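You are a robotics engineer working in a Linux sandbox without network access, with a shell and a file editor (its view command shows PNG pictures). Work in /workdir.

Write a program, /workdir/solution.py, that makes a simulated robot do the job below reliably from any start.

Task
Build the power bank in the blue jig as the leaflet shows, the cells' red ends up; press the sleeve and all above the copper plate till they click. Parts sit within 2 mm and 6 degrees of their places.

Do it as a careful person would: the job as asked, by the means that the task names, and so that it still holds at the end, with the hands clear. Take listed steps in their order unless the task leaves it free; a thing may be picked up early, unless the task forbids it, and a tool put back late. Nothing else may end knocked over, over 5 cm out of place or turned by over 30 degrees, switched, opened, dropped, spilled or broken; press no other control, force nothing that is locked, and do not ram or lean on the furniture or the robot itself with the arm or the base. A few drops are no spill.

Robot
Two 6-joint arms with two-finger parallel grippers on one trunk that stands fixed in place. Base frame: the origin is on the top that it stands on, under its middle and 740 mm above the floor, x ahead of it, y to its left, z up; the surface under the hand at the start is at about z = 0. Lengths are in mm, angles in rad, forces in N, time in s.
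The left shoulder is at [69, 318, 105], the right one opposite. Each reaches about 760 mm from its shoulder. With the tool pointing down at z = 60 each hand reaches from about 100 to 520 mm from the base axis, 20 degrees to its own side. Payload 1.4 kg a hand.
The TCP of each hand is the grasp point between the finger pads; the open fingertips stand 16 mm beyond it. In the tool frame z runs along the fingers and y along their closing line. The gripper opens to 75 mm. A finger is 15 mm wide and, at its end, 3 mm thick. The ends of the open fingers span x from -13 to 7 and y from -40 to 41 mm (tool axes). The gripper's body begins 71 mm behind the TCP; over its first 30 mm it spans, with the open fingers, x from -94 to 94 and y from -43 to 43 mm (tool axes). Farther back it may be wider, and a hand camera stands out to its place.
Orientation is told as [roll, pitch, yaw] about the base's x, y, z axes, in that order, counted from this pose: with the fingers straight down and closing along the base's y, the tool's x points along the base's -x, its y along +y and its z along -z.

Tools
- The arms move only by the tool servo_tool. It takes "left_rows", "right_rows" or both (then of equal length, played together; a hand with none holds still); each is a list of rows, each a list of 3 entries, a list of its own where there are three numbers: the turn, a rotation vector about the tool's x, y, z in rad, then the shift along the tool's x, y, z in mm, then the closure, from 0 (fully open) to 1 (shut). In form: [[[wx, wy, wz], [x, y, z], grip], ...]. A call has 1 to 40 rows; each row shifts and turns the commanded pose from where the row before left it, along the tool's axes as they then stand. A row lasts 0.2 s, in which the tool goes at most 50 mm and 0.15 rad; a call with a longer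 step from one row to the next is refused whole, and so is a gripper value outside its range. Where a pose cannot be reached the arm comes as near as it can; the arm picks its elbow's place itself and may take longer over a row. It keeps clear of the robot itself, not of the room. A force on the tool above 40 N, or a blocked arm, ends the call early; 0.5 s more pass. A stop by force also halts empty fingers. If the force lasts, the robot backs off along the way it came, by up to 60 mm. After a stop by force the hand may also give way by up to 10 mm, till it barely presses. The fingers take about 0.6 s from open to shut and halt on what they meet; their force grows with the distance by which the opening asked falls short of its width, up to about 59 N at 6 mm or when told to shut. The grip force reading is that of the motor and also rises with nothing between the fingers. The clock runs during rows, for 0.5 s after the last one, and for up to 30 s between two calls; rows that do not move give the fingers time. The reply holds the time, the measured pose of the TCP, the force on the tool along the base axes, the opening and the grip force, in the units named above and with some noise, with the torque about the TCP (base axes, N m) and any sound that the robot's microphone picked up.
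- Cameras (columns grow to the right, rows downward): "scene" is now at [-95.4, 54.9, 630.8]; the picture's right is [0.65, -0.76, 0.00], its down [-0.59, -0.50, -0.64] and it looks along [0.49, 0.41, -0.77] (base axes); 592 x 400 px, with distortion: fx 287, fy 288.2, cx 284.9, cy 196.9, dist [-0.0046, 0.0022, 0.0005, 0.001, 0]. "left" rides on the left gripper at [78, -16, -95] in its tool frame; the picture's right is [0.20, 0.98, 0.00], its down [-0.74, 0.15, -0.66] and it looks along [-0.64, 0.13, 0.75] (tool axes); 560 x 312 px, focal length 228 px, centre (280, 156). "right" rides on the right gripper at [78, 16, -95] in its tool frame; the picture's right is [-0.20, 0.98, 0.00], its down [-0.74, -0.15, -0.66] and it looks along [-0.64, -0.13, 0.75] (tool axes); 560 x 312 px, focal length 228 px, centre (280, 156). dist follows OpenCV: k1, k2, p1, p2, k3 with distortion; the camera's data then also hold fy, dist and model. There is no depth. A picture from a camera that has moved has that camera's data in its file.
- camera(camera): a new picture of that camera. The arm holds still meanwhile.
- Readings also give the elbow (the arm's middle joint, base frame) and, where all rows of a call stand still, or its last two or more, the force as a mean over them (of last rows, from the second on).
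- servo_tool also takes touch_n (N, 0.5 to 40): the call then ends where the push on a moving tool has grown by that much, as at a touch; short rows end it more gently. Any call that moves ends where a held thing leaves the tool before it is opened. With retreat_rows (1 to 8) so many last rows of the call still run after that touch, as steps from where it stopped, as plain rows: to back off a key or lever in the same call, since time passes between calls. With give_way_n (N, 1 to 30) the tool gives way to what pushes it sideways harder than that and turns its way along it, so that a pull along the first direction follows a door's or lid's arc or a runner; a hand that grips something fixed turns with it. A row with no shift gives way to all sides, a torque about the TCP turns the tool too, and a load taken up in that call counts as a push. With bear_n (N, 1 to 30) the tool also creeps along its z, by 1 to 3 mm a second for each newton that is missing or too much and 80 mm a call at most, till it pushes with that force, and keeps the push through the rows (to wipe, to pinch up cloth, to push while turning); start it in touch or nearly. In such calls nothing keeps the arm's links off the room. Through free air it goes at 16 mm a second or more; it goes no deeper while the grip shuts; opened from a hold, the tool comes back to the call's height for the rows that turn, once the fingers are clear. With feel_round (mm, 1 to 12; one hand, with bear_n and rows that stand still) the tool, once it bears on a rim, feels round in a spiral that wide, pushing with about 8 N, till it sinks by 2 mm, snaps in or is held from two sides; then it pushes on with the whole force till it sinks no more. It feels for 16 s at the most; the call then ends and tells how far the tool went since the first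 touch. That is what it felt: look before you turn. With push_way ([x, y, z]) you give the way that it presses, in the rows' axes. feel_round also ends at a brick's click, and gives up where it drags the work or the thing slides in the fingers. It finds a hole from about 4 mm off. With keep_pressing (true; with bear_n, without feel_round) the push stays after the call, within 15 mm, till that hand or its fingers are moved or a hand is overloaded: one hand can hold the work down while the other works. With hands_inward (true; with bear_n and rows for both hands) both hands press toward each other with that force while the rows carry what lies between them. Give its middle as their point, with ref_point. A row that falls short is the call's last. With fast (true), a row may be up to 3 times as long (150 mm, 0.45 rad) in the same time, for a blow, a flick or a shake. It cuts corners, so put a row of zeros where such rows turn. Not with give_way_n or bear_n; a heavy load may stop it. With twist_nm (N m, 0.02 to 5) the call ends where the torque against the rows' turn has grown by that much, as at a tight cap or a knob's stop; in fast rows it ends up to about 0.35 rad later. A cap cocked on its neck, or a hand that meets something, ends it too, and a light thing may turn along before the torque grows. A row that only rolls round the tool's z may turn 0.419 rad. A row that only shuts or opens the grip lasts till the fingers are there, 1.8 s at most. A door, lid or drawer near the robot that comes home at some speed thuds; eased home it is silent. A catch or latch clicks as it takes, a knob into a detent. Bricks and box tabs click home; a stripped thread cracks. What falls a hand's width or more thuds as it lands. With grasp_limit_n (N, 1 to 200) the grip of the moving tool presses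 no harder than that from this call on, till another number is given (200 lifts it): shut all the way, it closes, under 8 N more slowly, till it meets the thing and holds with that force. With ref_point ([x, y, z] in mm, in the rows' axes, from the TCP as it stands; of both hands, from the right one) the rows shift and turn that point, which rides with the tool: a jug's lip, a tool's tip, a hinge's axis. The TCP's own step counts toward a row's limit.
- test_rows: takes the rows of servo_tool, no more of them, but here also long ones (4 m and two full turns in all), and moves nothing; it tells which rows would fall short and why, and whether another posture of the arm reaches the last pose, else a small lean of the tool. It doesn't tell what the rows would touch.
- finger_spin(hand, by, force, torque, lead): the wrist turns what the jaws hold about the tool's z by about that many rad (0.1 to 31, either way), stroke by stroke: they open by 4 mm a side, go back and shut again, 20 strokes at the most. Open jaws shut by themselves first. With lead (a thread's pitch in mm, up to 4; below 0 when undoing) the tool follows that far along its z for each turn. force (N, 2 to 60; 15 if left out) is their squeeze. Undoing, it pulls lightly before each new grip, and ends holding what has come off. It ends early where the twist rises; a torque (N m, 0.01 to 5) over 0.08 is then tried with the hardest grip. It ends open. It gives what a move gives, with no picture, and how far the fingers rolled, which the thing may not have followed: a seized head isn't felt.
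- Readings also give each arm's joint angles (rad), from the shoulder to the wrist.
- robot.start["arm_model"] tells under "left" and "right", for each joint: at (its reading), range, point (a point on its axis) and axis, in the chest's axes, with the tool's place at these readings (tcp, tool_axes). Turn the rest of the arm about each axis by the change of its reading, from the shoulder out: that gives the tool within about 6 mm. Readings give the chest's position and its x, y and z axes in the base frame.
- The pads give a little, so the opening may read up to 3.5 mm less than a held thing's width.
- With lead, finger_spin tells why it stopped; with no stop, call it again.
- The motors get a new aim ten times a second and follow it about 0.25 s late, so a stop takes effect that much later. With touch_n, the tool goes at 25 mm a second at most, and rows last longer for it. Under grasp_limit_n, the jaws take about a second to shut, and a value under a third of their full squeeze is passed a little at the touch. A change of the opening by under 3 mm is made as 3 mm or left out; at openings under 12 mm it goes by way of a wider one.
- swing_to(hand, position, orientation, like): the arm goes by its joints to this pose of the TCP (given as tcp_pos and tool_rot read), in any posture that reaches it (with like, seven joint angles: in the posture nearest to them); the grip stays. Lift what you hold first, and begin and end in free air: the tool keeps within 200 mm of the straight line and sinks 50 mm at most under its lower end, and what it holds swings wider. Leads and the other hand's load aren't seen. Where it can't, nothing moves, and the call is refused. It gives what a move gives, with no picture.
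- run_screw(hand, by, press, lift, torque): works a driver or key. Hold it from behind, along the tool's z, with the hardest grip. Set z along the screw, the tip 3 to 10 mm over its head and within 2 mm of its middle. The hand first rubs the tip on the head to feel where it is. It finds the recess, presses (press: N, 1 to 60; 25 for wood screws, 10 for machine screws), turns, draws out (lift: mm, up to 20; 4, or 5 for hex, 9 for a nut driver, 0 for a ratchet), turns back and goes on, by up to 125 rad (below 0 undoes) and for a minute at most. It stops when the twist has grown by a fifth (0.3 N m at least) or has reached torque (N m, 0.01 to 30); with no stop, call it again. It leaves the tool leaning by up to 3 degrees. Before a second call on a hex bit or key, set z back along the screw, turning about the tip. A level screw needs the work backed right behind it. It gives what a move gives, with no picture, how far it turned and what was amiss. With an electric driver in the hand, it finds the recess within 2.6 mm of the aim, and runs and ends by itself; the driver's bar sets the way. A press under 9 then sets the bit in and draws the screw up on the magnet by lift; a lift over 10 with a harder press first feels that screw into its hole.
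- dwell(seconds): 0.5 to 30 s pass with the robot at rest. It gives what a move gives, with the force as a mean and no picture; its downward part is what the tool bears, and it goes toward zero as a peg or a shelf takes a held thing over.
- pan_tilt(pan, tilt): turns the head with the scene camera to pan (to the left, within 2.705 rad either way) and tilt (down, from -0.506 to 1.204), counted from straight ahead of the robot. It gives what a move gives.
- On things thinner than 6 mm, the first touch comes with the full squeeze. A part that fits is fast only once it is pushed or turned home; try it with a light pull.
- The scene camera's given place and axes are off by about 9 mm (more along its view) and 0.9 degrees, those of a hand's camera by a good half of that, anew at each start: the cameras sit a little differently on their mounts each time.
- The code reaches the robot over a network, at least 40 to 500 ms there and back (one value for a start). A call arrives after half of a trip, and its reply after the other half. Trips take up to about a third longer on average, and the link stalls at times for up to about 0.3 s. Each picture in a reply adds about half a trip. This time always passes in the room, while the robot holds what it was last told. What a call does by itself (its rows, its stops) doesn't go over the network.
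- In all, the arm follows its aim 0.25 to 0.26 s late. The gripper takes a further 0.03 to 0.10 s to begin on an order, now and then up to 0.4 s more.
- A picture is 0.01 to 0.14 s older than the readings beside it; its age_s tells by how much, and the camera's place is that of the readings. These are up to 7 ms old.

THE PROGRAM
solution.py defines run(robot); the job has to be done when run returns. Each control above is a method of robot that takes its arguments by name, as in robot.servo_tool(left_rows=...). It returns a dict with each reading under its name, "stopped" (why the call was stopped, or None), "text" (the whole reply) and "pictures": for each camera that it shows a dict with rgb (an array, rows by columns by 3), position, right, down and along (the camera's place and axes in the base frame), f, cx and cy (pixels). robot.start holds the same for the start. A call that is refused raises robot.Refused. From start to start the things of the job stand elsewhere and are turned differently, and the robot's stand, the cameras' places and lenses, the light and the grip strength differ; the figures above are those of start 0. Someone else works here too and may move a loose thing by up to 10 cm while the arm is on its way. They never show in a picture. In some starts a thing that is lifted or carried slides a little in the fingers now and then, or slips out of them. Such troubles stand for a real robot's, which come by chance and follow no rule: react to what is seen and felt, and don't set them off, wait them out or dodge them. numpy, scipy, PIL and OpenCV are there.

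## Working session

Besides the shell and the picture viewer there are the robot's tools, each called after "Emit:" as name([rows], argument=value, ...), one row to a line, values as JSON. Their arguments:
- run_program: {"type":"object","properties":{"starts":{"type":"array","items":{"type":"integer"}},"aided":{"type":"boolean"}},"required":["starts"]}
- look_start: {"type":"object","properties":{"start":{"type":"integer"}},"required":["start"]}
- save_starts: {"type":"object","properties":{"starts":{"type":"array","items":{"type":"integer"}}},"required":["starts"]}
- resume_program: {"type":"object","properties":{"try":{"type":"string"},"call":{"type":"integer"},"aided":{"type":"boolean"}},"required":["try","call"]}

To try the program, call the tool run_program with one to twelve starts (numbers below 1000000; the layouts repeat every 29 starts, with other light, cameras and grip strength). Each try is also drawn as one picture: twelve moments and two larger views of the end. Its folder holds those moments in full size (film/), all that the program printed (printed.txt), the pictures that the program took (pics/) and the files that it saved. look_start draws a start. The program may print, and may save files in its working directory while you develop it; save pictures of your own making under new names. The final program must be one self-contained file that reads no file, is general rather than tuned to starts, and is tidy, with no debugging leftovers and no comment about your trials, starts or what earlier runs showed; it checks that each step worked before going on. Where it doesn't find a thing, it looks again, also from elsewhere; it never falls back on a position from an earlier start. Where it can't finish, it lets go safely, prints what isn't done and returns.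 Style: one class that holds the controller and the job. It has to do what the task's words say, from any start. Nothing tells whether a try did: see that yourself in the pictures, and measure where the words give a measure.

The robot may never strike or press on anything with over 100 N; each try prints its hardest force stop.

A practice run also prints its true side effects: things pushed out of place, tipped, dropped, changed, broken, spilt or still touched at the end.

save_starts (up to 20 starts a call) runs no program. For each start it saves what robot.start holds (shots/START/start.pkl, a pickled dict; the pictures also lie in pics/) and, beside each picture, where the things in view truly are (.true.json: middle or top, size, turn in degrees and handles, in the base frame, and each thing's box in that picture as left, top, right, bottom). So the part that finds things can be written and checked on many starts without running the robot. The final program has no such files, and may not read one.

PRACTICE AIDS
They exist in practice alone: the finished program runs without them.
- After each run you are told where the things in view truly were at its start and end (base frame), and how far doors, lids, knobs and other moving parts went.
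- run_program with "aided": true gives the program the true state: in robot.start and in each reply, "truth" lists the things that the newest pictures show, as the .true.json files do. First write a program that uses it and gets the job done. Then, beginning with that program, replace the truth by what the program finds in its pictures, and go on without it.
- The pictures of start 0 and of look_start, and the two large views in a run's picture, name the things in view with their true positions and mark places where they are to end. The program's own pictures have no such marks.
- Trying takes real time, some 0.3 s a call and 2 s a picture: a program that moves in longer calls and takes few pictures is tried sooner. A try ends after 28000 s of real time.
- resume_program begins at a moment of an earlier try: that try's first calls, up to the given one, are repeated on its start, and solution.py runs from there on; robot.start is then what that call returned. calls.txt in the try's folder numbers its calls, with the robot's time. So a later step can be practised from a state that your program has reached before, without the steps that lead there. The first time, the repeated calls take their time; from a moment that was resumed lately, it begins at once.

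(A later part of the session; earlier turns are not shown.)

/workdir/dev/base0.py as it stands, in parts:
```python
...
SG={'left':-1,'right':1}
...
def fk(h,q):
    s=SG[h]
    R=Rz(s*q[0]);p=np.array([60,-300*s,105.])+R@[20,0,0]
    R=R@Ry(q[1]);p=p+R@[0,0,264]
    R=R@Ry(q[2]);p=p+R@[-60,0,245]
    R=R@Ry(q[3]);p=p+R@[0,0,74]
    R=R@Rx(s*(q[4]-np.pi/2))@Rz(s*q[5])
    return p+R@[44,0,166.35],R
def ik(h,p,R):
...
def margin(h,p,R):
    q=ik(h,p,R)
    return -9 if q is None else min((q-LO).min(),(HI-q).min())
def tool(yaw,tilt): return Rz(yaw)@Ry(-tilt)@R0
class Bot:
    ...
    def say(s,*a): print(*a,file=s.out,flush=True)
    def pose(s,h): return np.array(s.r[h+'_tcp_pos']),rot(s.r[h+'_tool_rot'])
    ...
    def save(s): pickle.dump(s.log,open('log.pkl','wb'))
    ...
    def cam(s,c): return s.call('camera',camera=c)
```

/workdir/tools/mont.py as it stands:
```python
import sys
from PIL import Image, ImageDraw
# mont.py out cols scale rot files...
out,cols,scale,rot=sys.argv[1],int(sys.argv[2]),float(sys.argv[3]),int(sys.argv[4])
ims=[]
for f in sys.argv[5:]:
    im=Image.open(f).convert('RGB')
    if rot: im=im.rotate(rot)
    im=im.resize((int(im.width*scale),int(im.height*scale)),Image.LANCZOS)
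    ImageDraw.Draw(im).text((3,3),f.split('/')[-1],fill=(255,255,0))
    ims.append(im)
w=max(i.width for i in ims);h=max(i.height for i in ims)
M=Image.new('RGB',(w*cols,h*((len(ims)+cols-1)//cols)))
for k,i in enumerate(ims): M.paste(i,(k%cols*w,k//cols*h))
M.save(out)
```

Emit:
run_program(starts=[11])

```text
start 11: the program ran to its end; ended at 74 s after 82 calls; force stops 0; side effects: none; picture: runs/005_start11/film.png
truly, at the start (base frame, mm): bottom cap middle [281.0, 6.0, 5.0], turned -91.0 degrees; spring plate middle [231.0, -173.0, 18.0], turned -92.0 degrees; cell frame middle [308.0, 293.0, 38.0], turned -89.0 degrees; round cell middle [472.0, 250.0, 33.0], turned 80.0 degrees; round cell middle [318.0, 94.0, 33.0], turned 111.0 degrees; round cell middle [95.0, 8.0, 33.0], turned -47.0 degrees; round cell middle [124.0, 70.0, 33.0], turned 70.0 degrees; round cell middle [209.0, 365.0, 33.0], turned -18.0 degrees; round cell middle [115.0, -40.0, 33.0], turned -118.0 degrees; round cell middle [298.0, 150.0, 33.0], turned -54.0 degrees; round cell middle [66.0, 61.0, 33.0], turned -138.0 degrees; copper contact plate middle [308.0, -176.0, 21.0], turned -92.0 degrees; outer sleeve middle [405.0, 154.0, 33.0], turned -86.0 degrees; charging board middle [386.0, -180.0, 21.0], turned -92.0 degrees; charge indicator middle [141.0, -121.0, 6.0], turned 106.0 degrees; torch module middle [229.0, -82.0, 6.0], turned 10.0 degrees
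truly, at the end (base frame, mm): bottom cap middle [281.0, 6.0, 5.0], turned -91.0 degrees; spring plate middle [231.0, -173.0, 18.0], turned -92.0 degrees; cell frame middle [308.0, 293.0, 38.0], turned -89.0 degrees; round cell middle [472.0, 250.0, 33.0], turned 80.0 degrees; round cell middle [318.0, 94.0, 33.0], turned 111.0 degrees; round cell middle [95.0, 8.0, 33.0], turned -47.0 degrees; round cell middle [124.0, 70.0, 33.0], turned 70.0 degrees; round cell middle [209.0, 365.0, 33.0], turned -18.0 degrees; round cell middle [115.0, -40.0, 33.0], turned -118.0 degrees; round cell middle [298.0, 150.0, 33.0], turned -54.0 degrees; round cell middle [66.0, 61.0, 33.0], turned -138.0 degrees; copper contact plate middle [308.0, -176.0, 21.0], turned -92.0 degrees; outer sleeve middle [405.0, 154.0, 33.0], turned -86.0 degrees; charging board middle [386.0, -180.0, 21.0], turned -92.0 degrees; charge indicator middle [141.0, -121.0, 6.0], turned 106.0 degrees; torch module middle [229.0, -82.0, 6.0], turned 10.0 degrees
```

```bash
cd /workdir; ls runs/005_start11; sed 's/left //; s/None//' runs/005_start11/log.txt | cut -c1-170
```

```text
calls.txt
film
film.png
log.pkl
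log.txt
pics
printed.txt
solution.py
/workdir/runs/005_start11 2 3.13.15 (main, Aug  5 2026, 12:25:43) [GCC 15.3.0]
t 0.12642765045166016
[250.  80. 130.] [ 0.  -0.3 -1. ] -> [248.2, 79.4, 129.1] [-0.01, -0.297, -0.995]  3.0 []
1 [0 0 0] -> [248.3, 79.6, 129.0] [-0.011, -0.294, -0.995] [0.855, -0.037, 0.0, 1.836, 1.051, 1.52, -0.134] [1.9, -1.3, 0.9]  4.2
1 [0 0 0] -> [248.3, 79.6, 129.0] [-0.011, -0.294, -0.995] [0.855, -0.037, 0.0, 1.836, 1.051, 1.52, -0.134] [1.7, -2.2, 0.8]  5.0
1 [0 0 0] -> [248.3, 79.7, 129.0] [-0.011, -0.294, -0.995] [0.855, -0.037, 0.0, 1.836, 1.051, 1.52, -0.134] [0.8, -0.7, 1.0]  5.9
5 [0 0 0] -> [248.3, 79.7, 128.9] [-0.011, -0.294, -0.995] [0.855, -0.037, 0.0, 1.836, 1.051, 1.52, -0.134] [0.4, -1.7, 0.3]  7.6
5 [0 0 0] -> [248.3, 79.7, 128.9] [-0.011, -0.294, -0.995] [0.855, -0.037, 0.0, 1.836, 1.051, 1.52, -0.134] [1.4, -0.6, 0.4]  9.3
5 [0 0 0] -> [248.3, 79.7, 128.9] [-0.011, -0.294, -0.995] [0.855, -0.037, 0.0, 1.836, 1.051, 1.52, -0.134] [1.7, -1.3, 0.0]  11.0
axis 0 1
1 [0.5 0.  0. ] -> [248.3, 79.7, 128.9] [-0.011, -0.294, -0.995] [0.855, -0.037, 0.0, 1.836, 1.051, 1.52, -0.134] [0.5, -1.1, -0.3]  11.9
1 [0.5 0.  0. ] -> [248.2, 80.1, 129.3] [-0.01, -0.297, -0.995] [0.853, -0.038, 0.0, 1.838, 1.051, 1.52, -0.134] [0.5, -1.0, 1.7]  12.8
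1 [0.5 0.  0. ] -> [248.2, 80.1, 129.3] [-0.01, -0.297, -0.995] [0.853, -0.038, 0.0, 1.838, 1.051, 1.52, -0.134] [1.2, -1.4, 1.0]  13.7
1 [0.5 0.  0. ] -> [248.2, 81.0, 129.5] [-0.01, -0.298, -0.993] [0.852, -0.044, 0.0, 1.84, 1.051, 1.52, -0.136] [1.0, -3.5, 1.8]  14.6
1 [0.5 0.  0. ] -> [247.3, 80.8, 129.0] [-0.009, -0.297, -0.996] [0.855, -0.044, 0.0, 1.843, 1.049, 1.522, -0.134] [3.0, -3.5, 2.1]  15.4
1 [0.5 0.  0. ] -> [247.5, 80.9, 129.0] [-0.009, -0.297, -0.995] [0.855, -0.044, 0.0, 1.843, 1.049, 1.52, -0.134] [1.5, -1.5, 0.0]  16.3
1 [0.5 0.  0. ] -> [247.4, 81.3, 129.2] [-0.009, -0.298, -0.995] [0.853, -0.047, 0.0, 1.847, 1.049, 1.52, -0.136] [1.6, -1.3, 0.7]  17.2
1 [0.5 0.  0. ] -> [247.3, 82.2, 128.5] [-0.009, -0.297, -0.995] [0.852, -0.049, 0.0, 1.85, 1.047, 1.52, -0.136] [1.0, -1.4, 0.7]  18.1
axis 0 -1
1 [-0.5  0.   0. ] -> [247.3, 82.2, 128.5] [-0.009, -0.297, -0.995] [0.852, -0.049, 0.0, 1.85, 1.047, 1.52, -0.136] [1.7, -1.1, 1.4]  19.2
1 [-0.5  0.   0. ] -> [246.5, 81.8, 128.6] [-0.009, -0.297, -0.996] [0.855, -0.047, 0.0, 1.848, 1.049, 1.522, -0.136] [-2.3, 4.7, -2.7]  20.3
1 [-0.5  0.   0. ] -> [247.3, 82.0, 128.5] [-0.009, -0.297, -0.995] [0.852, -0.047, 0.0, 1.848, 1.047, 1.52, -0.136] [-0.9, 0.0, -1.8]  21.2
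1 [-0.5  0.   0. ] -> [247.2, 82.0, 128.6] [-0.009, -0.297, -0.995] [0.852, -0.047, 0.0, 1.848, 1.047, 1.52, -0.136] [0.1, -0.3, 0.1]  22.1
1 [-0.5  0.   0. ] -> [247.0, 81.7, 128.6] [-0.009, -0.297, -0.997] [0.853, -0.047, 0.0, 1.848, 1.047, 1.52, -0.136] [-1.2, 0.6, -1.2]  23.0
1 [-0.5  0.   0. ] -> [247.1, 81.7, 128.7] [-0.009, -0.297, -0.997] [0.853, -0.047, 0.0, 1.848, 1.047, 1.52, -0.136] [-0.2, 1.2, -1.0]  23.8
1 [-0.5  0.   0. ] -> [247.9, 80.4, 130.1] [-0.009, -0.302, -0.997] [0.855, -0.045, 0.0, 1.841, 1.047, 1.52, -0.136] [-0.3, -0.2, 1.6]  24.7
1 [-0.5  0.   0. ] -> [248.3, 80.8, 130.3] [-0.009, -0.302, -0.995] [0.853, -0.047, 0.0, 1.841, 1.049, 1.52, -0.136] [-1.5, 0.4, -1.1]  25.6
axis 1 1
1 [0.  0.5 0. ] -> [248.4, 80.8, 130.1] [-0.009, -0.302, -0.995] [0.852, -0.045, 0.0, 1.841, 1.049, 1.52, -0.136] [-1.5, 1.1, -0.6]  26.8
1 [0.  0.5 0. ] -> [248.3, 80.8, 130.2] [-0.009, -0.302, -0.995] [0.852, -0.045, 0.0, 1.841, 1.049, 1.52, -0.136] [-1.0, 0.9, -1.3]  27.7
1 [0.  0.5 0. ] -> [249.2, 80.9, 129.8] [-0.009, -0.3, -0.995] [0.85, -0.042, 0.0, 1.84, 1.049, 1.52, -0.138] [-2.1, 1.1, -0.9]  28.5
1 [0.  0.5 0. ] -> [249.2, 80.8, 129.8] [-0.007, -0.3, -0.995] [0.852, -0.042, 0.0, 1.84, 1.049, 1.52, -0.138] [-1.0, 1.0, -0.4]  29.4
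1 [0.  0.5 0. ] -> [249.2, 80.8, 129.8] [-0.007, -0.3, -0.995] [0.852, -0.042, 0.0, 1.84, 1.049, 1.52, -0.138] [-1.9, 1.6, -2.0]  30.3
1 [0.  0.5 0. ] -> [250.2, 81.4, 129.7] [-0.007, -0.3, -0.995] [0.846, -0.042, 0.0, 1.84, 1.049, 1.52, -0.141] [-1.9, 0.4, -0.6]  31.2
1 [0.  0.5 0. ] -> [250.2, 81.3, 129.7] [-0.007, -0.3, -0.995] [0.846, -0.042, 0.0, 1.84, 1.049, 1.52, -0.141] [-1.5, -0.2, 0.1]  32.1
1 [0.  0.5 0. ] -> [250.9, 81.8, 129.3] [-0.007, -0.3, -0.995] [0.845, -0.04, 0.0, 1.838, 1.049, 1.52, -0.145] [-1.5, 1.0, -0.4]  33.0
axis 1 -1
1 [ 0.  -0.5  0. ] -> [250.9, 81.8, 129.5] [-0.007, -0.3, -0.995] [0.845, -0.04, 0.0, 1.838, 1.049, 1.52, -0.145] [-1.2, 1.4, -0.8]  34.1
1 [ 0.  -0.5  0. ] -> [250.9, 81.8, 129.4] [-0.007, -0.3, -0.995] [0.845, -0.04, 0.0, 1.838, 1.049, 1.52, -0.145] [-1.2, 1.1, -1.1]  35.0
1 [ 0.  -0.5  0. ] -> [250.7, 81.4, 129.6] [-0.005, -0.3, -0.997] [0.846, -0.04, 0.0, 1.838, 1.049, 1.52, -0.143] [-1.6, 1.2, -1.8]  35.9
1 [ 0.  -0.5  0. ] -> [250.7, 81.4, 129.6] [-0.007, -0.3, -0.997] [0.846, -0.04, 0.0, 1.838, 1.049, 1.52, -0.143] [-0.6, 0.7, -0.6]  36.8
1 [ 0.  -0.5  0. ] -> [250.0, 80.8, 129.7] [-0.006, -0.3, -0.998] [0.848, -0.04, 0.0, 1.838, 1.049, 1.52, -0.143] [0.3, 0.1, -2.1]  37.7
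1 [ 0.  -0.5  0. ] -> [250.2, 80.9, 129.7] [-0.006, -0.3, -0.998] [0.848, -0.04, 0.0, 1.838, 1.049, 1.52, -0.143] [-1.5, 0.0, -1.0]  38.6
1 [ 0.  -0.5  0. ] -> [249.6, 80.3, 129.8] [-0.007, -0.3, -0.998] [0.852, -0.04, 0.0, 1.838, 1.049, 1.522, -0.14] [0.2, 0.8, -0.2]  39.5
1 [ 0.  -0.5  0. ] -> [249.6, 80.3, 129.8] [-0.007, -0.3, -0.998] [0.852, -0.04, 0.0, 1.838, 1.049, 1.52, -0.141] [0.7, 0.9, -1.5]  40.4
axis 2 1
1 [0.  0.  0.5] -> [249.4, 80.0, 129.8] [-0.005, -0.3, -0.998] [0.853, -0.04, 0.0, 1.838, 1.047, 1.522, -0.14] [-1.5, 3.3, -0.9]  41.6
1 [0.  0.  0.5] -> [249.4, 80.1, 129.8] [-0.007, -0.3, -0.998] [0.853, -0.04, 0.0, 1.838, 1.049, 1.522, -0.14] [0.2, 0.5, 0.1]  42.5
1 [0.  0.  0.5] -> [249.4, 80.1, 129.8] [-0.007, -0.3, -0.998] [0.853, -0.04, 0.0, 1.838, 1.049, 1.522, -0.14] [0.0, 0.3, -0.5]  43.4
1 [0.  0.  0.5] -> [250.0, 80.1, 129.7] [-0.007, -0.302, -0.996] [0.85, -0.04, 0.0, 1.838, 1.047, 1.52, -0.14] [-2.8, 2.9, -0.4]  44.3
1 [0.  0.  0.5] -> [249.4, 79.7, 129.2] [-0.007, -0.304, -0.998] [0.853, -0.04, 0.0, 1.84, 1.044, 1.522, -0.138] [1.6, -2.0, 2.8]  45.2
1 [0.  0.  0.5] -> [249.4, 79.7, 129.2] [-0.007, -0.302, -0.998] [0.853, -0.04, 0.0, 1.84, 1.044, 1.522, -0.138] [-0.2, 0.0, -0.6]  46.1
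1 [0.  0.  0.5] -> [249.5, 79.6, 128.8] [-0.007, -0.304, -0.998] [0.853, -0.04, 0.0, 1.841, 1.042, 1.522, -0.138] [-0.8, 0.2, 0.6]  47.0
1 [0.  0.  0.5] -> [249.7, 79.4, 128.8] [-0.007, -0.304, -0.998] [0.853, -0.04, 0.0, 1.841, 1.04, 1.522, -0.138] [0.5, -0.5, 1.2]  47.9
axis 2 -1
1 [ 0.   0.  -0.5] -> [249.7, 79.4, 128.8] [-0.007, -0.304, -0.998] [0.853, -0.04, 0.0, 1.841, 1.04, 1.522, -0.138] [0.3, 0.9, 1.5]  49.0
1 [ 0.   0.  -0.5] -> [249.6, 79.4, 128.7] [-0.007, -0.304, -0.998] [0.853, -0.04, 0.0, 1.841, 1.04, 1.522, -0.138] [0.1, 0.2, 1.7]  49.9
1 [ 0.   0.  -0.5] -> [249.6, 79.4, 128.8] [-0.007, -0.304, -0.998] [0.853, -0.04, 0.0, 1.841, 1.04, 1.522, -0.138] [-0.1, 1.0, -0.5]  50.8
1 [ 0.   0.  -0.5] -> [249.6, 79.4, 128.8] [-0.007, -0.304, -0.998] [0.853, -0.04, 0.0, 1.841, 1.04, 1.522, -0.138] [-0.8, 1.3, -1.7]  51.7
1 [ 0.   0.  -0.5] -> [249.7, 79.4, 128.8] [-0.007, -0.304, -0.998] [0.853, -0.04, 0.0, 1.841, 1.04, 1.522, -0.138] [-0.3, 1.2, -1.4]  52.6
1 [ 0.   0.  -0.5] -> [249.7, 79.4, 128.8] [-0.007, -0.304, -0.998] [0.853, -0.04, 0.0, 1.841, 1.04, 1.522, -0.138] [-0.7, -0.1, -0.5]  53.5
1 [ 0.   0.  -0.5] -> [249.1, 79.6, 128.8] [-0.007, -0.302, -0.998] [0.853, -0.04, 0.0, 1.84, 1.044, 1.522, -0.138] [-4.0, 4.5, -4.9]  54.4
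1 [ 0.   0.  -0.5] -> [249.2, 79.7, 128.9] [-0.007, -0.302, -0.998] [0.853, -0.04, 0.0, 1.841, 1.044, 1.522, -0.138] [0.1, 0.8, -1.4]  55.3
1 [0 2 0] -> [250.2, 80.4, 129.1] [-0.007, -0.302, -0.995] [0.85, -0.04, 0.0, 1.84, 1.044, 1.52, -0.14] [1.1, -2.2, 0.1]  56.5
1 [0 2 0] -> [252.0, 81.5, 129.2] [-0.005, -0.304, -0.995] [0.843, -0.04, 0.0, 1.84, 1.044, 1.52, -0.145] [-0.5, 1.5, -1.0]  57.4
1 [ 0 -2  0] -> [251.5, 80.5, 129.6] [-0.005, -0.304, -0.998] [0.846, -0.04, 0.0, 1.838, 1.044, 1.522, -0.145] [-1.6, 1.4, -2.0]  58.3
1 [ 0 -2  0] -> [249.3, 79.5, 129.8] [-0.005, -0.302, -1.0] [0.855, -0.04, 0.0, 1.838, 1.045, 1.522, -0.138] [-1.5, 0.9, -1.4]  59.2
1 [0 5 0] -> [253.1, 81.5, 130.4] [-0.004, -0.307, -0.997] [0.84, -0.04, 0.0, 1.834, 1.045, 1.52, -0.15] [2.3, -4.8, 2.8]  60.1
1 [ 0 -5  0] -> [250.5, 79.5, 130.4] [-0.005, -0.305, -0.999] [0.852, -0.04, 0.0, 1.834, 1.045, 1.524, -0.14] [0.1, 0.9, -0.5]  61.0
1 [ 0 10  0] -> [257.9, 85.1, 130.0] [0.0, -0.304, -0.995] [0.822, -0.037, 0.0, 1.833, 1.045, 1.52, -0.166] [-2.0, 1.6, -1.0]  61.8
1 [  0 -10   0] -> [251.0, 79.3, 130.4] [-0.003, -0.304, -0.998] [0.852, -0.038, 0.0, 1.834, 1.045, 1.524, -0.14] [-2.0, 4.1, -4.1]  62.7
1 [ 0 30  0] -> [274.3, 96.3, 129.5] [0.003, -0.304, -0.995] [0.756, -0.023, 0.0, 1.82, 1.047, 1.503, -0.229] [-3.3, 1.6, -2.9]  63.6
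1 [  0 -30   0] -> [249.7, 79.0, 129.7] [-0.005, -0.3, -0.998] [0.855, -0.037, 0.0, 1.834, 1.047, 1.524, -0.136] [4.0, -2.7, 3.1]  64.5
1 [2 0 0] -> [248.1, 80.8, 129.1] [-0.007, -0.298, -0.998] [0.853, -0.044, 0.0, 1.843, 1.047, 1.52, -0.138] [1.8, -1.9, 0.9]  65.4
1 [2 0 0] -> [247.0, 82.3, 128.4] [-0.007, -0.298, -0.998] [0.853, -0.049, 0.0, 1.85, 1.047, 1.52, -0.138] [4.1, -4.3, 4.3]  66.3
1 [-2  0  0] -> [246.8, 82.3, 128.3] [-0.009, -0.297, -0.998] [0.853, -0.049, 0.0, 1.85, 1.047, 1.52, -0.138] [-0.5, 1.1, -0.9]  67.2
1 [-2  0  0] -> [248.5, 80.2, 129.9] [-0.007, -0.302, -0.998] [0.853, -0.044, 0.0, 1.84, 1.047, 1.522, -0.138] [-1.4, 1.3, -1.2]  68.1
1 [5 0 0] -> [246.6, 82.7, 127.9] [-0.007, -0.299, -0.998] [0.853, -0.052, 0.0, 1.855, 1.045, 1.522, -0.138] [3.2, -2.8, 2.0]  69.0
1 [-5  0  0] -> [248.4, 80.7, 129.7] [-0.007, -0.302, -0.998] [0.853, -0.045, 0.0, 1.843, 1.047, 1.522, -0.138] [-2.2, 2.8, -1.0]  69.9
1 [10  0  0] -> [243.7, 87.4, 126.5] [-0.009, -0.297, -0.996] [0.85, -0.072, 0.0, 1.88, 1.04, 1.52, -0.14] [3.2, -3.9, 2.2]  70.8
1 [-10   0   0] -> [249.0, 80.5, 129.0] [-0.007, -0.303, -0.997] [0.852, -0.044, 0.0, 1.843, 1.044, 1.52, -0.138] [-5.6, 4.4, -4.1]  71.7
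1 [30  0  0] -> [233.7, 102.7, 121.4] [-0.005, -0.3, -0.998] [0.843, -0.145, 0.0, 1.965, 1.026, 1.52, -0.148] [4.3, -4.5, 4.1]  72.6
1 [-30   0   0] -> [249.8, 80.6, 129.5] [-0.005, -0.307, -0.998] [0.85, -0.047, 0.0, 1.845, 1.04, 1.522, -0.141] [-4.6, 5.2, -4.1]  73.5
```

```bash
cd /workdir; cat >> dev/base0.py <<'E'
CAMP={'left':np.array([78,-16,-95.]),'right':np.array([78,16,-95.])}
CAMR={'left':np.array([[0.20,0.98,0],[-0.74,0.15,-0.66],[-0.64,0.13,0.75]]).T,'right':np.array([[-0.20,0.98,0],[-0.74,-0.15,-0.66],[-0.64,-0.13,0.75]]).T}
def viewpose(h,target,yaw,tilt,dist,v=80,u=280):
    R=tool(yaw,tilt);d=np.array([(u-280)/228,(v-156)/228,1]);d/=np.linalg.norm(d)
    return np.array(target)-R@(CAMP[h]+CAMR[h]@d*dist),R
def heading(h,p): return np.arctan2(p[1]+300*SG[h],p[0]-60)
def jgo(b,h,p,R,g=None):
    """joint-interpolated move"""
    if g is not None: b.g[h]=g
    p0,Ra=b.pose(h);q0=ik(h,p0,Ra);q1=ik(h,p,R)
    n=2
    while True:
        P=[fk(h,q0+(q1-q0)*i/n) for i in range(n+1)]
        rows=[(Rot.from_matrix(A[1].T@B[1]).as_rotvec(),A[1].T@(B[0]-A[0])) for A,B in zip(P,P[1:])]
        if max(np.linalg.norm(w) for w,d in rows)<0.13 and max(np.linalg.norm(d) for w,d in rows)<35: break
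        n+=1
    for k in range(0,n,40): b.rows(h,rows[k:k+40])
def shoot(b,h,target,dyaw,tilt,dist,v=80,zmin=95,tag=''):
    for k in range(60):
        p,R=viewpose(h,target,heading(h,target)+dyaw,tilt,dist+4*k,v)
        if p[2]>=zmin and (p+R@CAMP[h])[2]>zmin+15: break
    if margin(h,p,R)<0.02: b.say('skip',tag,dyaw,tilt);return
    jgo(b,h,p,R);r=b.cam(h);b.say('PIC',tag,r['taken'],dyaw,tilt,dist+4*k)
E
cat dev/base0.py > solution.py; cat >> solution.py <<'E'
def run(robot):
    b=Bot(robot);Z=[0,0,0]
    h='left'
    jgo(b,h,[300,200,170],tool(-0.5,0.4))
    for tag,T,zm in [('frame',[308,293,50],105),('sleeve',[405,154,45],100)]:
        for dy,t,v in [(0,0.1,50),(0.7,0.1,50),(-0.7,0.1,50),(1.4,0.1,50),(-1.4,0.1,50),(-0.7,0.45,90),(0,0.45,90),(0.7,0.45,90)]:
            shoot(b,h,T,dy,t,100,v,zm,tag)
    for tag,T,zm in [('topcap',[375,15,20],90),('bottom',[281,6,5],90),('jig',[222,8,5],90)]:
        for dy,t,v in [(0,0.05,50),(0.7,0.05,50),(-0.7,0.05,50),(0,0.45,70)]:
            shoot(b,h,T,dy,t,100,v,zm,tag)
    jgo(b,h,[250,350,170],tool(0.2,0.3))
    h='right'
    jgo(b,h,[300,-250,130],tool(0.2,0.3))
    for tag,T,zm in [('cover',[385,-268,20],50),('board',[386,-180,21],50),('copper',[308,-176,21],50),('spring',[231,-173,18],50),('torch',[229,-82,6],45),('ind',[141,-121,6],45)]:
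        for dy,t,v in [(0,0.0,40),(0.8,0.0,40),(-0.8,0.0,40),(-0.5,0.4,50),(0.3,0.4,50)]:
            if tag in('torch','ind') and t>0.2: zm=70
            shoot(b,h,T,dy,t,90,v,zm,tag)
    jgo(b,h,[220,-150,130],tool(0.6,0.3))
    for tag,T,zm in [('jig',[222,8,5],90),('bottom',[281,6,5],60),('topcap',[375,15,20],60)]:
        for dy,t,v in [(0,0.1,50),(-0.7,0.1,50),(-0.3,0.5,70)]:
            shoot(b,h,T,dy,t,100,v,zm,tag)
    jgo(b,h,[300,-100,170],tool(0.6,0.5))
    b.save()
E
```

```text
(no output)
```

Emit:
run_program(starts=[11], aided=true)

```text
start 11: the program ran to its end; ended at 170 s after 131 calls; force stops 0; side effects: none; picture: runs/006_start11/film.png
truly, at the start (base frame, mm): bottom cap middle [281.0, 6.0, 5.0], turned -91.0 degrees; spring plate middle [231.0, -173.0, 18.0], turned -92.0 degrees; cell frame middle [308.0, 293.0, 38.0], turned -89.0 degrees; round cell middle [472.0, 250.0, 33.0], turned 80.0 degrees; round cell middle [318.0, 94.0, 33.0], turned 111.0 degrees; round cell middle [95.0, 8.0, 33.0], turned -47.0 degrees; round cell middle [124.0, 70.0, 33.0], turned 70.0 degrees; round cell middle [209.0, 365.0, 33.0], turned -18.0 degrees; round cell middle [115.0, -40.0, 33.0], turned -118.0 degrees; round cell middle [298.0, 150.0, 33.0], turned -54.0 degrees; round cell middle [66.0, 61.0, 33.0], turned -138.0 degrees; copper contact plate middle [308.0, -176.0, 21.0], turned -92.0 degrees; outer sleeve middle [405.0, 154.0, 33.0], turned -86.0 degrees; charging board middle [386.0, -180.0, 21.0], turned -92.0 degrees; charge indicator middle [141.0, -121.0, 6.0], turned 106.0 degrees; torch module middle [229.0, -82.0, 6.0], turned 10.0 degrees
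truly, at the end (base frame, mm): bottom cap middle [281.0, 6.0, 5.0], turned -91.0 degrees; spring plate middle [231.0, -173.0, 18.0], turned -92.0 degrees; cell frame middle [308.0, 293.0, 38.0], turned -89.0 degrees; round cell middle [469.0, 259.0, 33.0], turned 91.0 degrees; round cell middle [318.0, 94.0, 33.0], turned 111.0 degrees; round cell middle [95.0, 8.0, 33.0], turned -47.0 degrees; round cell middle [124.0, 70.0, 33.0], turned 70.0 degrees; round cell middle [209.0, 365.0, 33.0], turned -18.0 degrees; round cell middle [83.0, -44.0, 9.0], turned -84.0 degrees; round cell middle [298.0, 150.0, 33.0], turned -54.0 degrees; round cell middle [66.0, 61.0, 33.0], turned -138.0 degrees; copper contact plate middle [309.0, -176.0, 21.0], turned -92.0 degrees; outer sleeve middle [400.0, 163.0, 33.0], turned -93.0 degrees; charging board middle [388.0, -185.0, 21.0], turned -98.0 degrees; charge indicator middle [141.0, -121.0, 6.0], turned 106.0 degrees; torch module middle [229.0, -82.0, 6.0], turned 10.0 degrees
```

```bash
cd /workdir; cd runs/006_start11; grep -E "PIC|skip" log.txt | awk '{printf "%s; ", $0}' | sed 's/PIC //g' | cut -c1-3000; echo; ls pics/*.png | xargs -n1 basename | tr '\n' ' '
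```

```text
frame  0 0.1 156; frame  0.7 0.1 156; frame  -0.7 0.1 156; frame  1.4 0.1 156; frame  -1.4 0.1 156; frame  -0.7 0.45 168; frame  0 0.45 168; frame  0.7 0.45 168; sleeve  0 0.1 156; sleeve  0.7 0.1 156; sleeve  -0.7 0.1 156; sleeve  1.4 0.1 156; sleeve  -1.4 0.1 156; sleeve  -0.7 0.45 168; sleeve  0 0.45 168; sleeve  0.7 0.45 168; skip topcap 0 0.05; skip topcap 0.7 0.05; skip topcap -0.7 0.05; topcap  0 0.45 176; bottom  0 0.05 188; bottom  0.7 0.05 188; bottom  -0.7 0.05 188; bottom  0 0.45 200; jig  0 0.05 188; jig  0.7 0.05 188; jig  -0.7 0.05 188; jig  0 0.45 200; cover  0 0.0 130; cover  0.8 0.0 130; cover  -0.8 0.0 130; cover  -0.5 0.4 114; cover  0.3 0.4 114; board  0 0.0 130; board  0.8 0.0 130; board  -0.8 0.0 130; board  -0.5 0.4 114; board  0.3 0.4 114; copper  0 0.0 130; copper  0.8 0.0 130; copper  -0.8 0.0 130; copper  -0.5 0.4 114; copper  0.3 0.4 114; spring  0 0.0 134; spring  0.8 0.0 134; spring  -0.8 0.0 134; spring  -0.5 0.4 118; spring  0.3 0.4 118; torch  0 0.0 142; torch  0.8 0.0 142; torch  -0.8 0.0 142; torch  -0.5 0.4 158; torch  0.3 0.4 158; ind  0 0.0 142; ind  0.8 0.0 142; ind  -0.8 0.0 142; ind  -0.5 0.4 158; ind  0.3 0.4 158; jig  0 0.1 188; jig  -0.7 0.1 188; jig  -0.3 0.5 200; bottom  0 0.1 156; bottom  -0.7 0.1 156; bottom  -0.3 0.5 156; skip topcap 0 0.1; topcap  -0.7 0.1 140; topcap  -0.3 0.5 132; 

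000_left.png 000_right.png 000_scene.png 003_left.png 006_left.png 008_left.png 011_left.png 014_left.png 016_left.png 018_left.png 021_left.png 023_left.png 025_left.png 028_left.png 031_left.png 034_left.png 036_left.png 038_left.png 041_left.png 043_left.png 045_left.png 048_left.png 050_left.png 053_left.png 055_left.png 057_left.png 060_left.png 062_left.png 067_right.png 070_right.png 072_right.png 075_right.png 077_right.png 079_right.png 082_right.png 084_right.png 087_right.png 089_right.png 091_right.png 094_right.png 096_right.png 098_right.png 101_right.png 103_right.png 106_right.png 108_right.png 110_right.png 113_right.png 115_right.png 117_right.png 120_right.png 122_right.png 124_right.png 126_right.png 129_right.png 131_right.png 133_right.png 136_right.png 139_right.png 141_right.png 144_right.png 146_right.png 148_right.png 150_right.png 153_right.png 155_right.png 
```

```bash
cd /workdir/runs/006_start11/pics; F=($(ls *.png | tail -n +4)); python3 ../../../tools/mont.py /workdir/view/a.png 3 1 180 ${F[@]:0:12};  python3 ../../../tools/mont.py /workdir/view/b.png 3 1 180 ${F[@]:13:15}; python3 ../../../tools/mont.py /workdir/view/c.png 3 1 180 ${F[25]} ${F[26]} ${F[28]} ${F[30]} ${F[31]} ${F[33]} ${F[35]} ${F[36]} ${F[38]} ${F[40]} ${F[41]} ${F[43]}
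```

```text
(no output)
```

View /workdir/view/a.png

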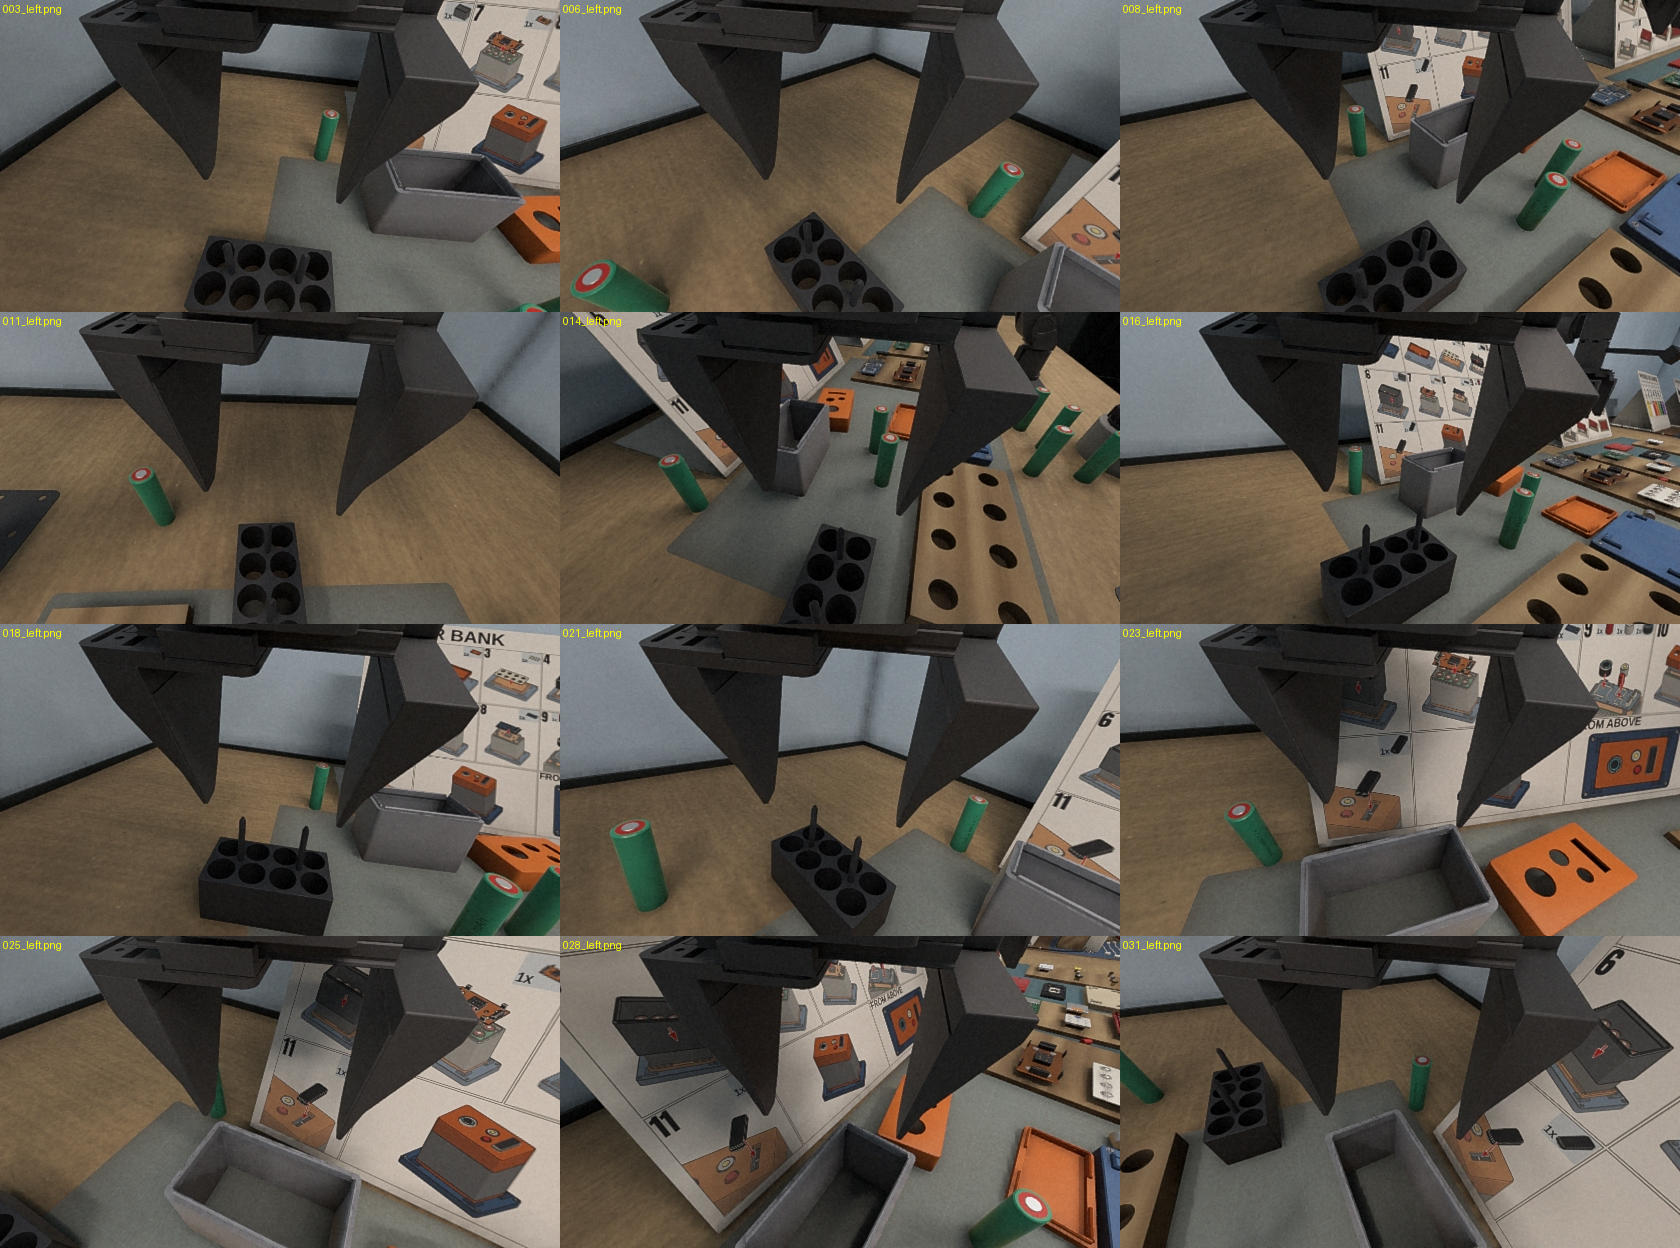

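View /workdir/view/c.png

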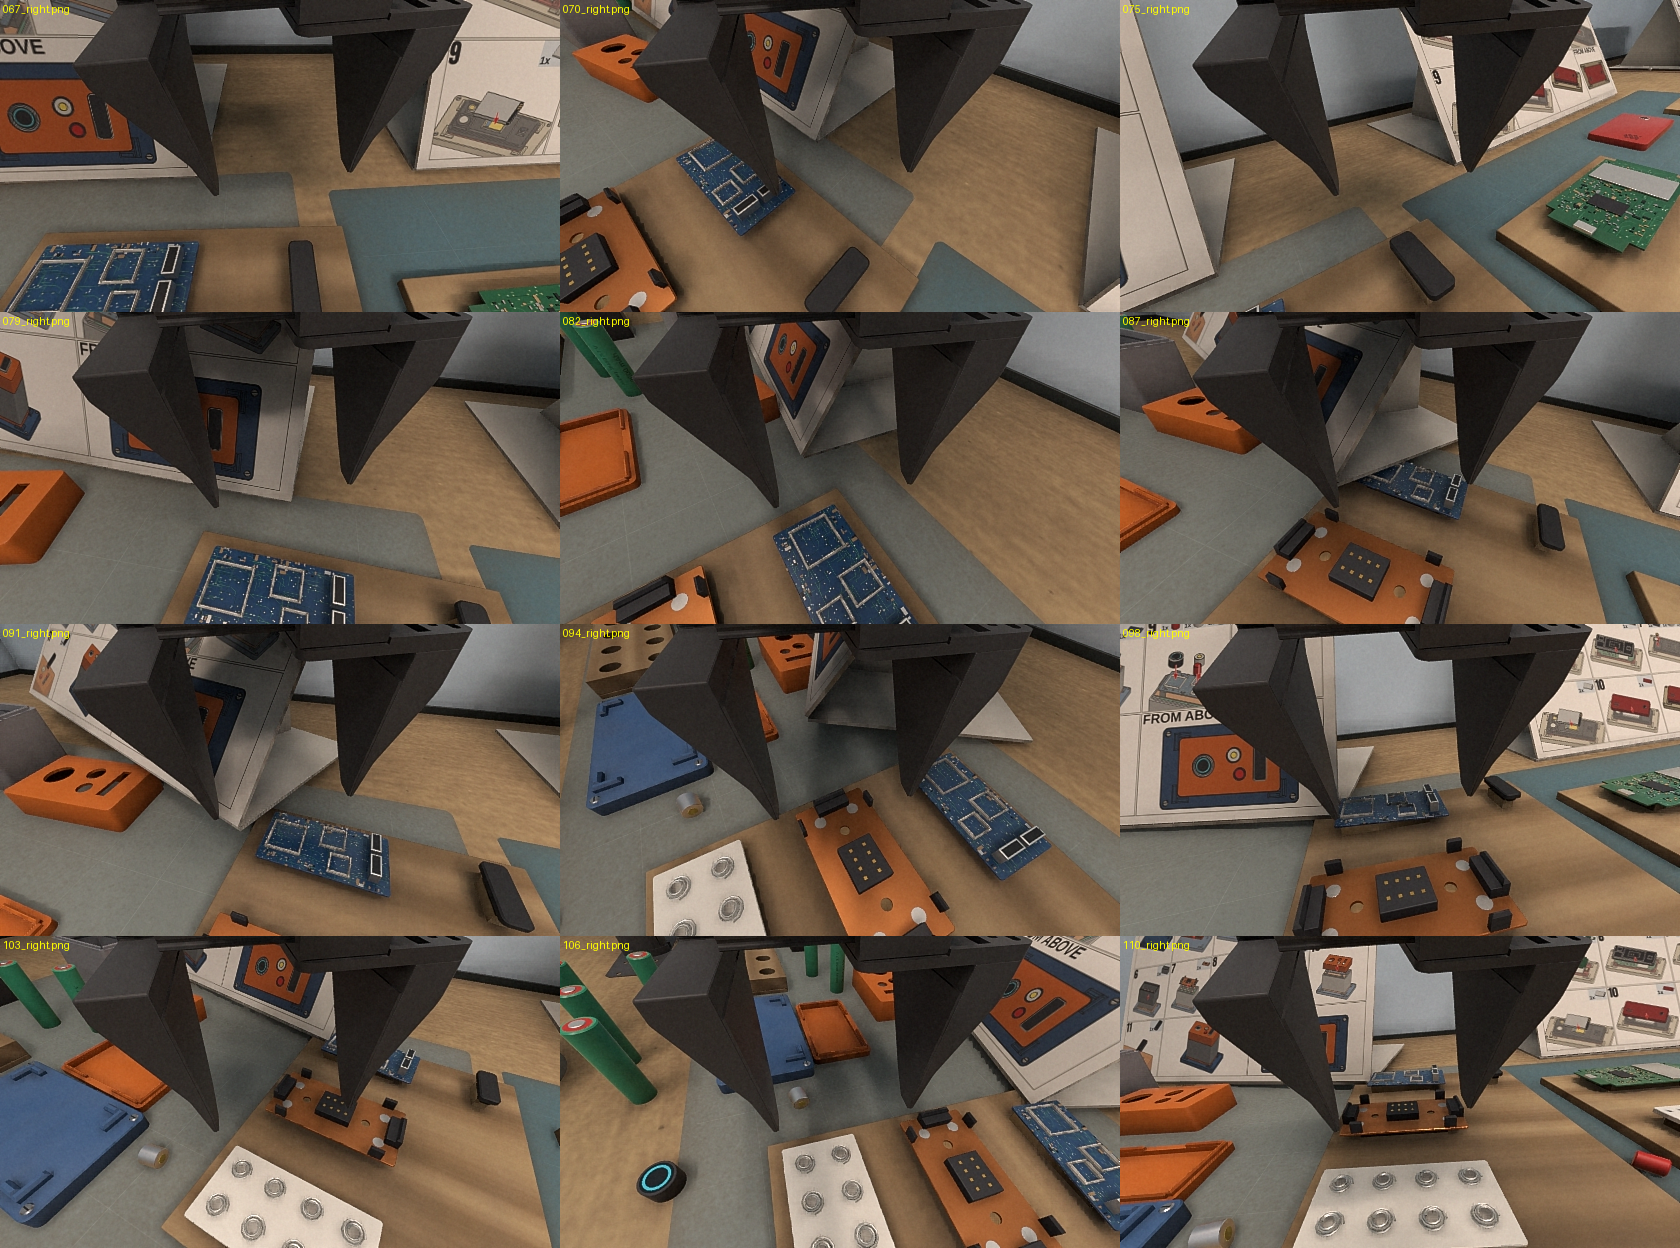

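```bash
cd /workdir/runs/006_start11/pics; python3 ../../../tools/mont.py /workdir/view/b.png 3 1 180 043_left.png 045_left.png 050_left.png 053_left.png 057_left.png 060_left.png 139_right.png 144_right.png 146_right.png 150_right.png 153_right.png 155_right.png 115_right.png 120_right.png 129_right.png
```

```text
(no output)
```

View /workdir/view/b.png

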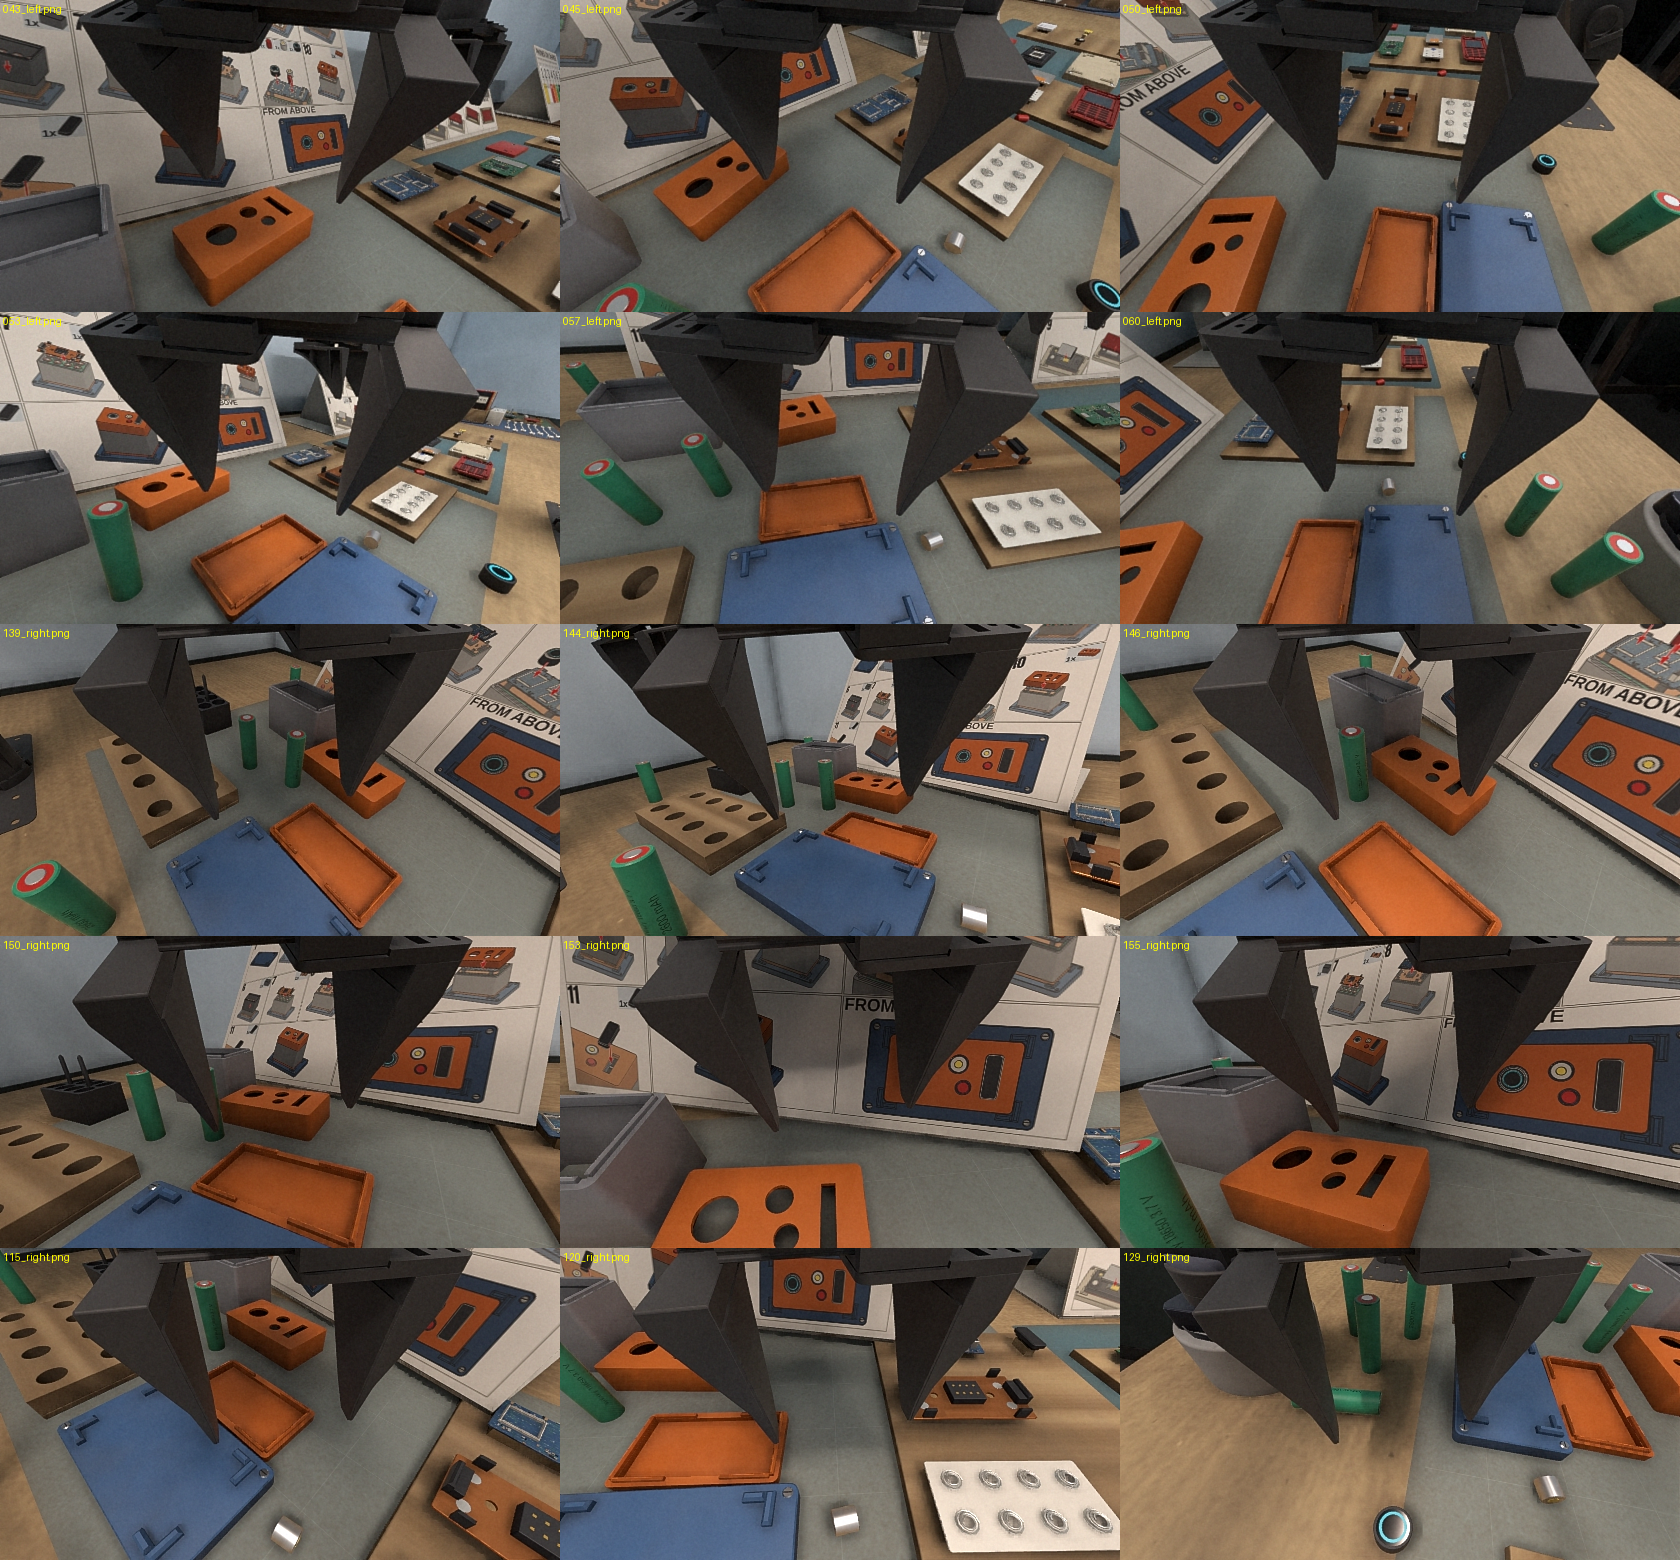

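```bash
cd /workdir; cat dev/base0.py > solution.py; cat >> solution.py <<'E'
def run(robot):
    b=Bot(robot);Z=[0,0,0]
    h='left'
    jgo(b,h,[300,200,170],tool(-0.5,0.4))
    p,R=np.array([300,40,130.]),tool(-0.6,0.3)
    q=ik(h,p,R)
    jgo(b,h,p,R);b.cam(h)
    for j in range(6):
        for sg in (1,-1):
            d=np.zeros(6);d[j]=sg*0.06
            jgo(b,h,*fk(h,q+d));jgo(b,h,p,R);b.cam(h)
    # dense sweep
    for x,y,z,yaw,t in [(330,60,150,-0.4,0.4),(360,60,170,-0.2,0.55),(380,30,190,0,0.7),(400,60,150,0.2,0.6),(400,100,140,0.3,0.4),(380,130,130,0.0,0.25),(360,100,125,-0.3,0.1),(340,60,120,-0.6,0.1),(320,20,120,-0.9,0.15),(300,-20,120,-1.2,0.25),(260,-30,120,-1.5,0.3),(230,0,125,-1.7,0.2),(220,40,130,-1.4,0.1),(220,60,135,-1.1,0.0),(240,60,135,-0.8,0.0),(260,40,130,-0.4,0.0),(280,30,130,0,0.05),(290,60,135,0.3,0.1),(300,110,140,0.1,0.2),(300,170,145,-0.2,0.3),(310,230,150,-0.4,0.4),(330,280,150,-0.5,0.45),(380,280,150,-0.6,0.3),(400,230,140,-0.7,0.3),(390,170,140,-0.7,0.4),(370,100,150,-0.6,0.6),(380,20,160,-0.5,0.8),(400,-30,140,-0.3,0.7),(380,-50,125,-0.6,0.5)]:
        if margin(h,[x,y,z],tool(yaw,t))<0.02: b.say('skip',x,y,z);continue
        jgo(b,h,[x,y,z],tool(yaw,t));b.cam(h)
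    b.save()
E
cat > tools/fingermask.py <<'E'
import numpy as np,cv2,pickle,sys
L=pickle.load(open('runs/006_start11/log.pkl','rb'))
for h in('left','right'):
    S=np.stack([r['pictures'][h]['rgb'] for n,k,r in L if n=='camera' and h in r['pictures']]).astype(np.float32)
    m=(np.percentile(S.max(3),85,axis=0)<85).astype(np.uint8)
    m[:100]=0
    m=cv2.dilate(cv2.morphologyEx(m,cv2.MORPH_CLOSE,np.ones((7,7))),np.ones((9,9)))
    cv2.imwrite(f'dev/mask_{h}.png',m*255)
    cv2.imwrite(f'view/med_{h}.png',np.median(S,0)[...,::-1].astype(np.uint8))
E
python3 tools/fingermask.py
```

```text
(no output)
```

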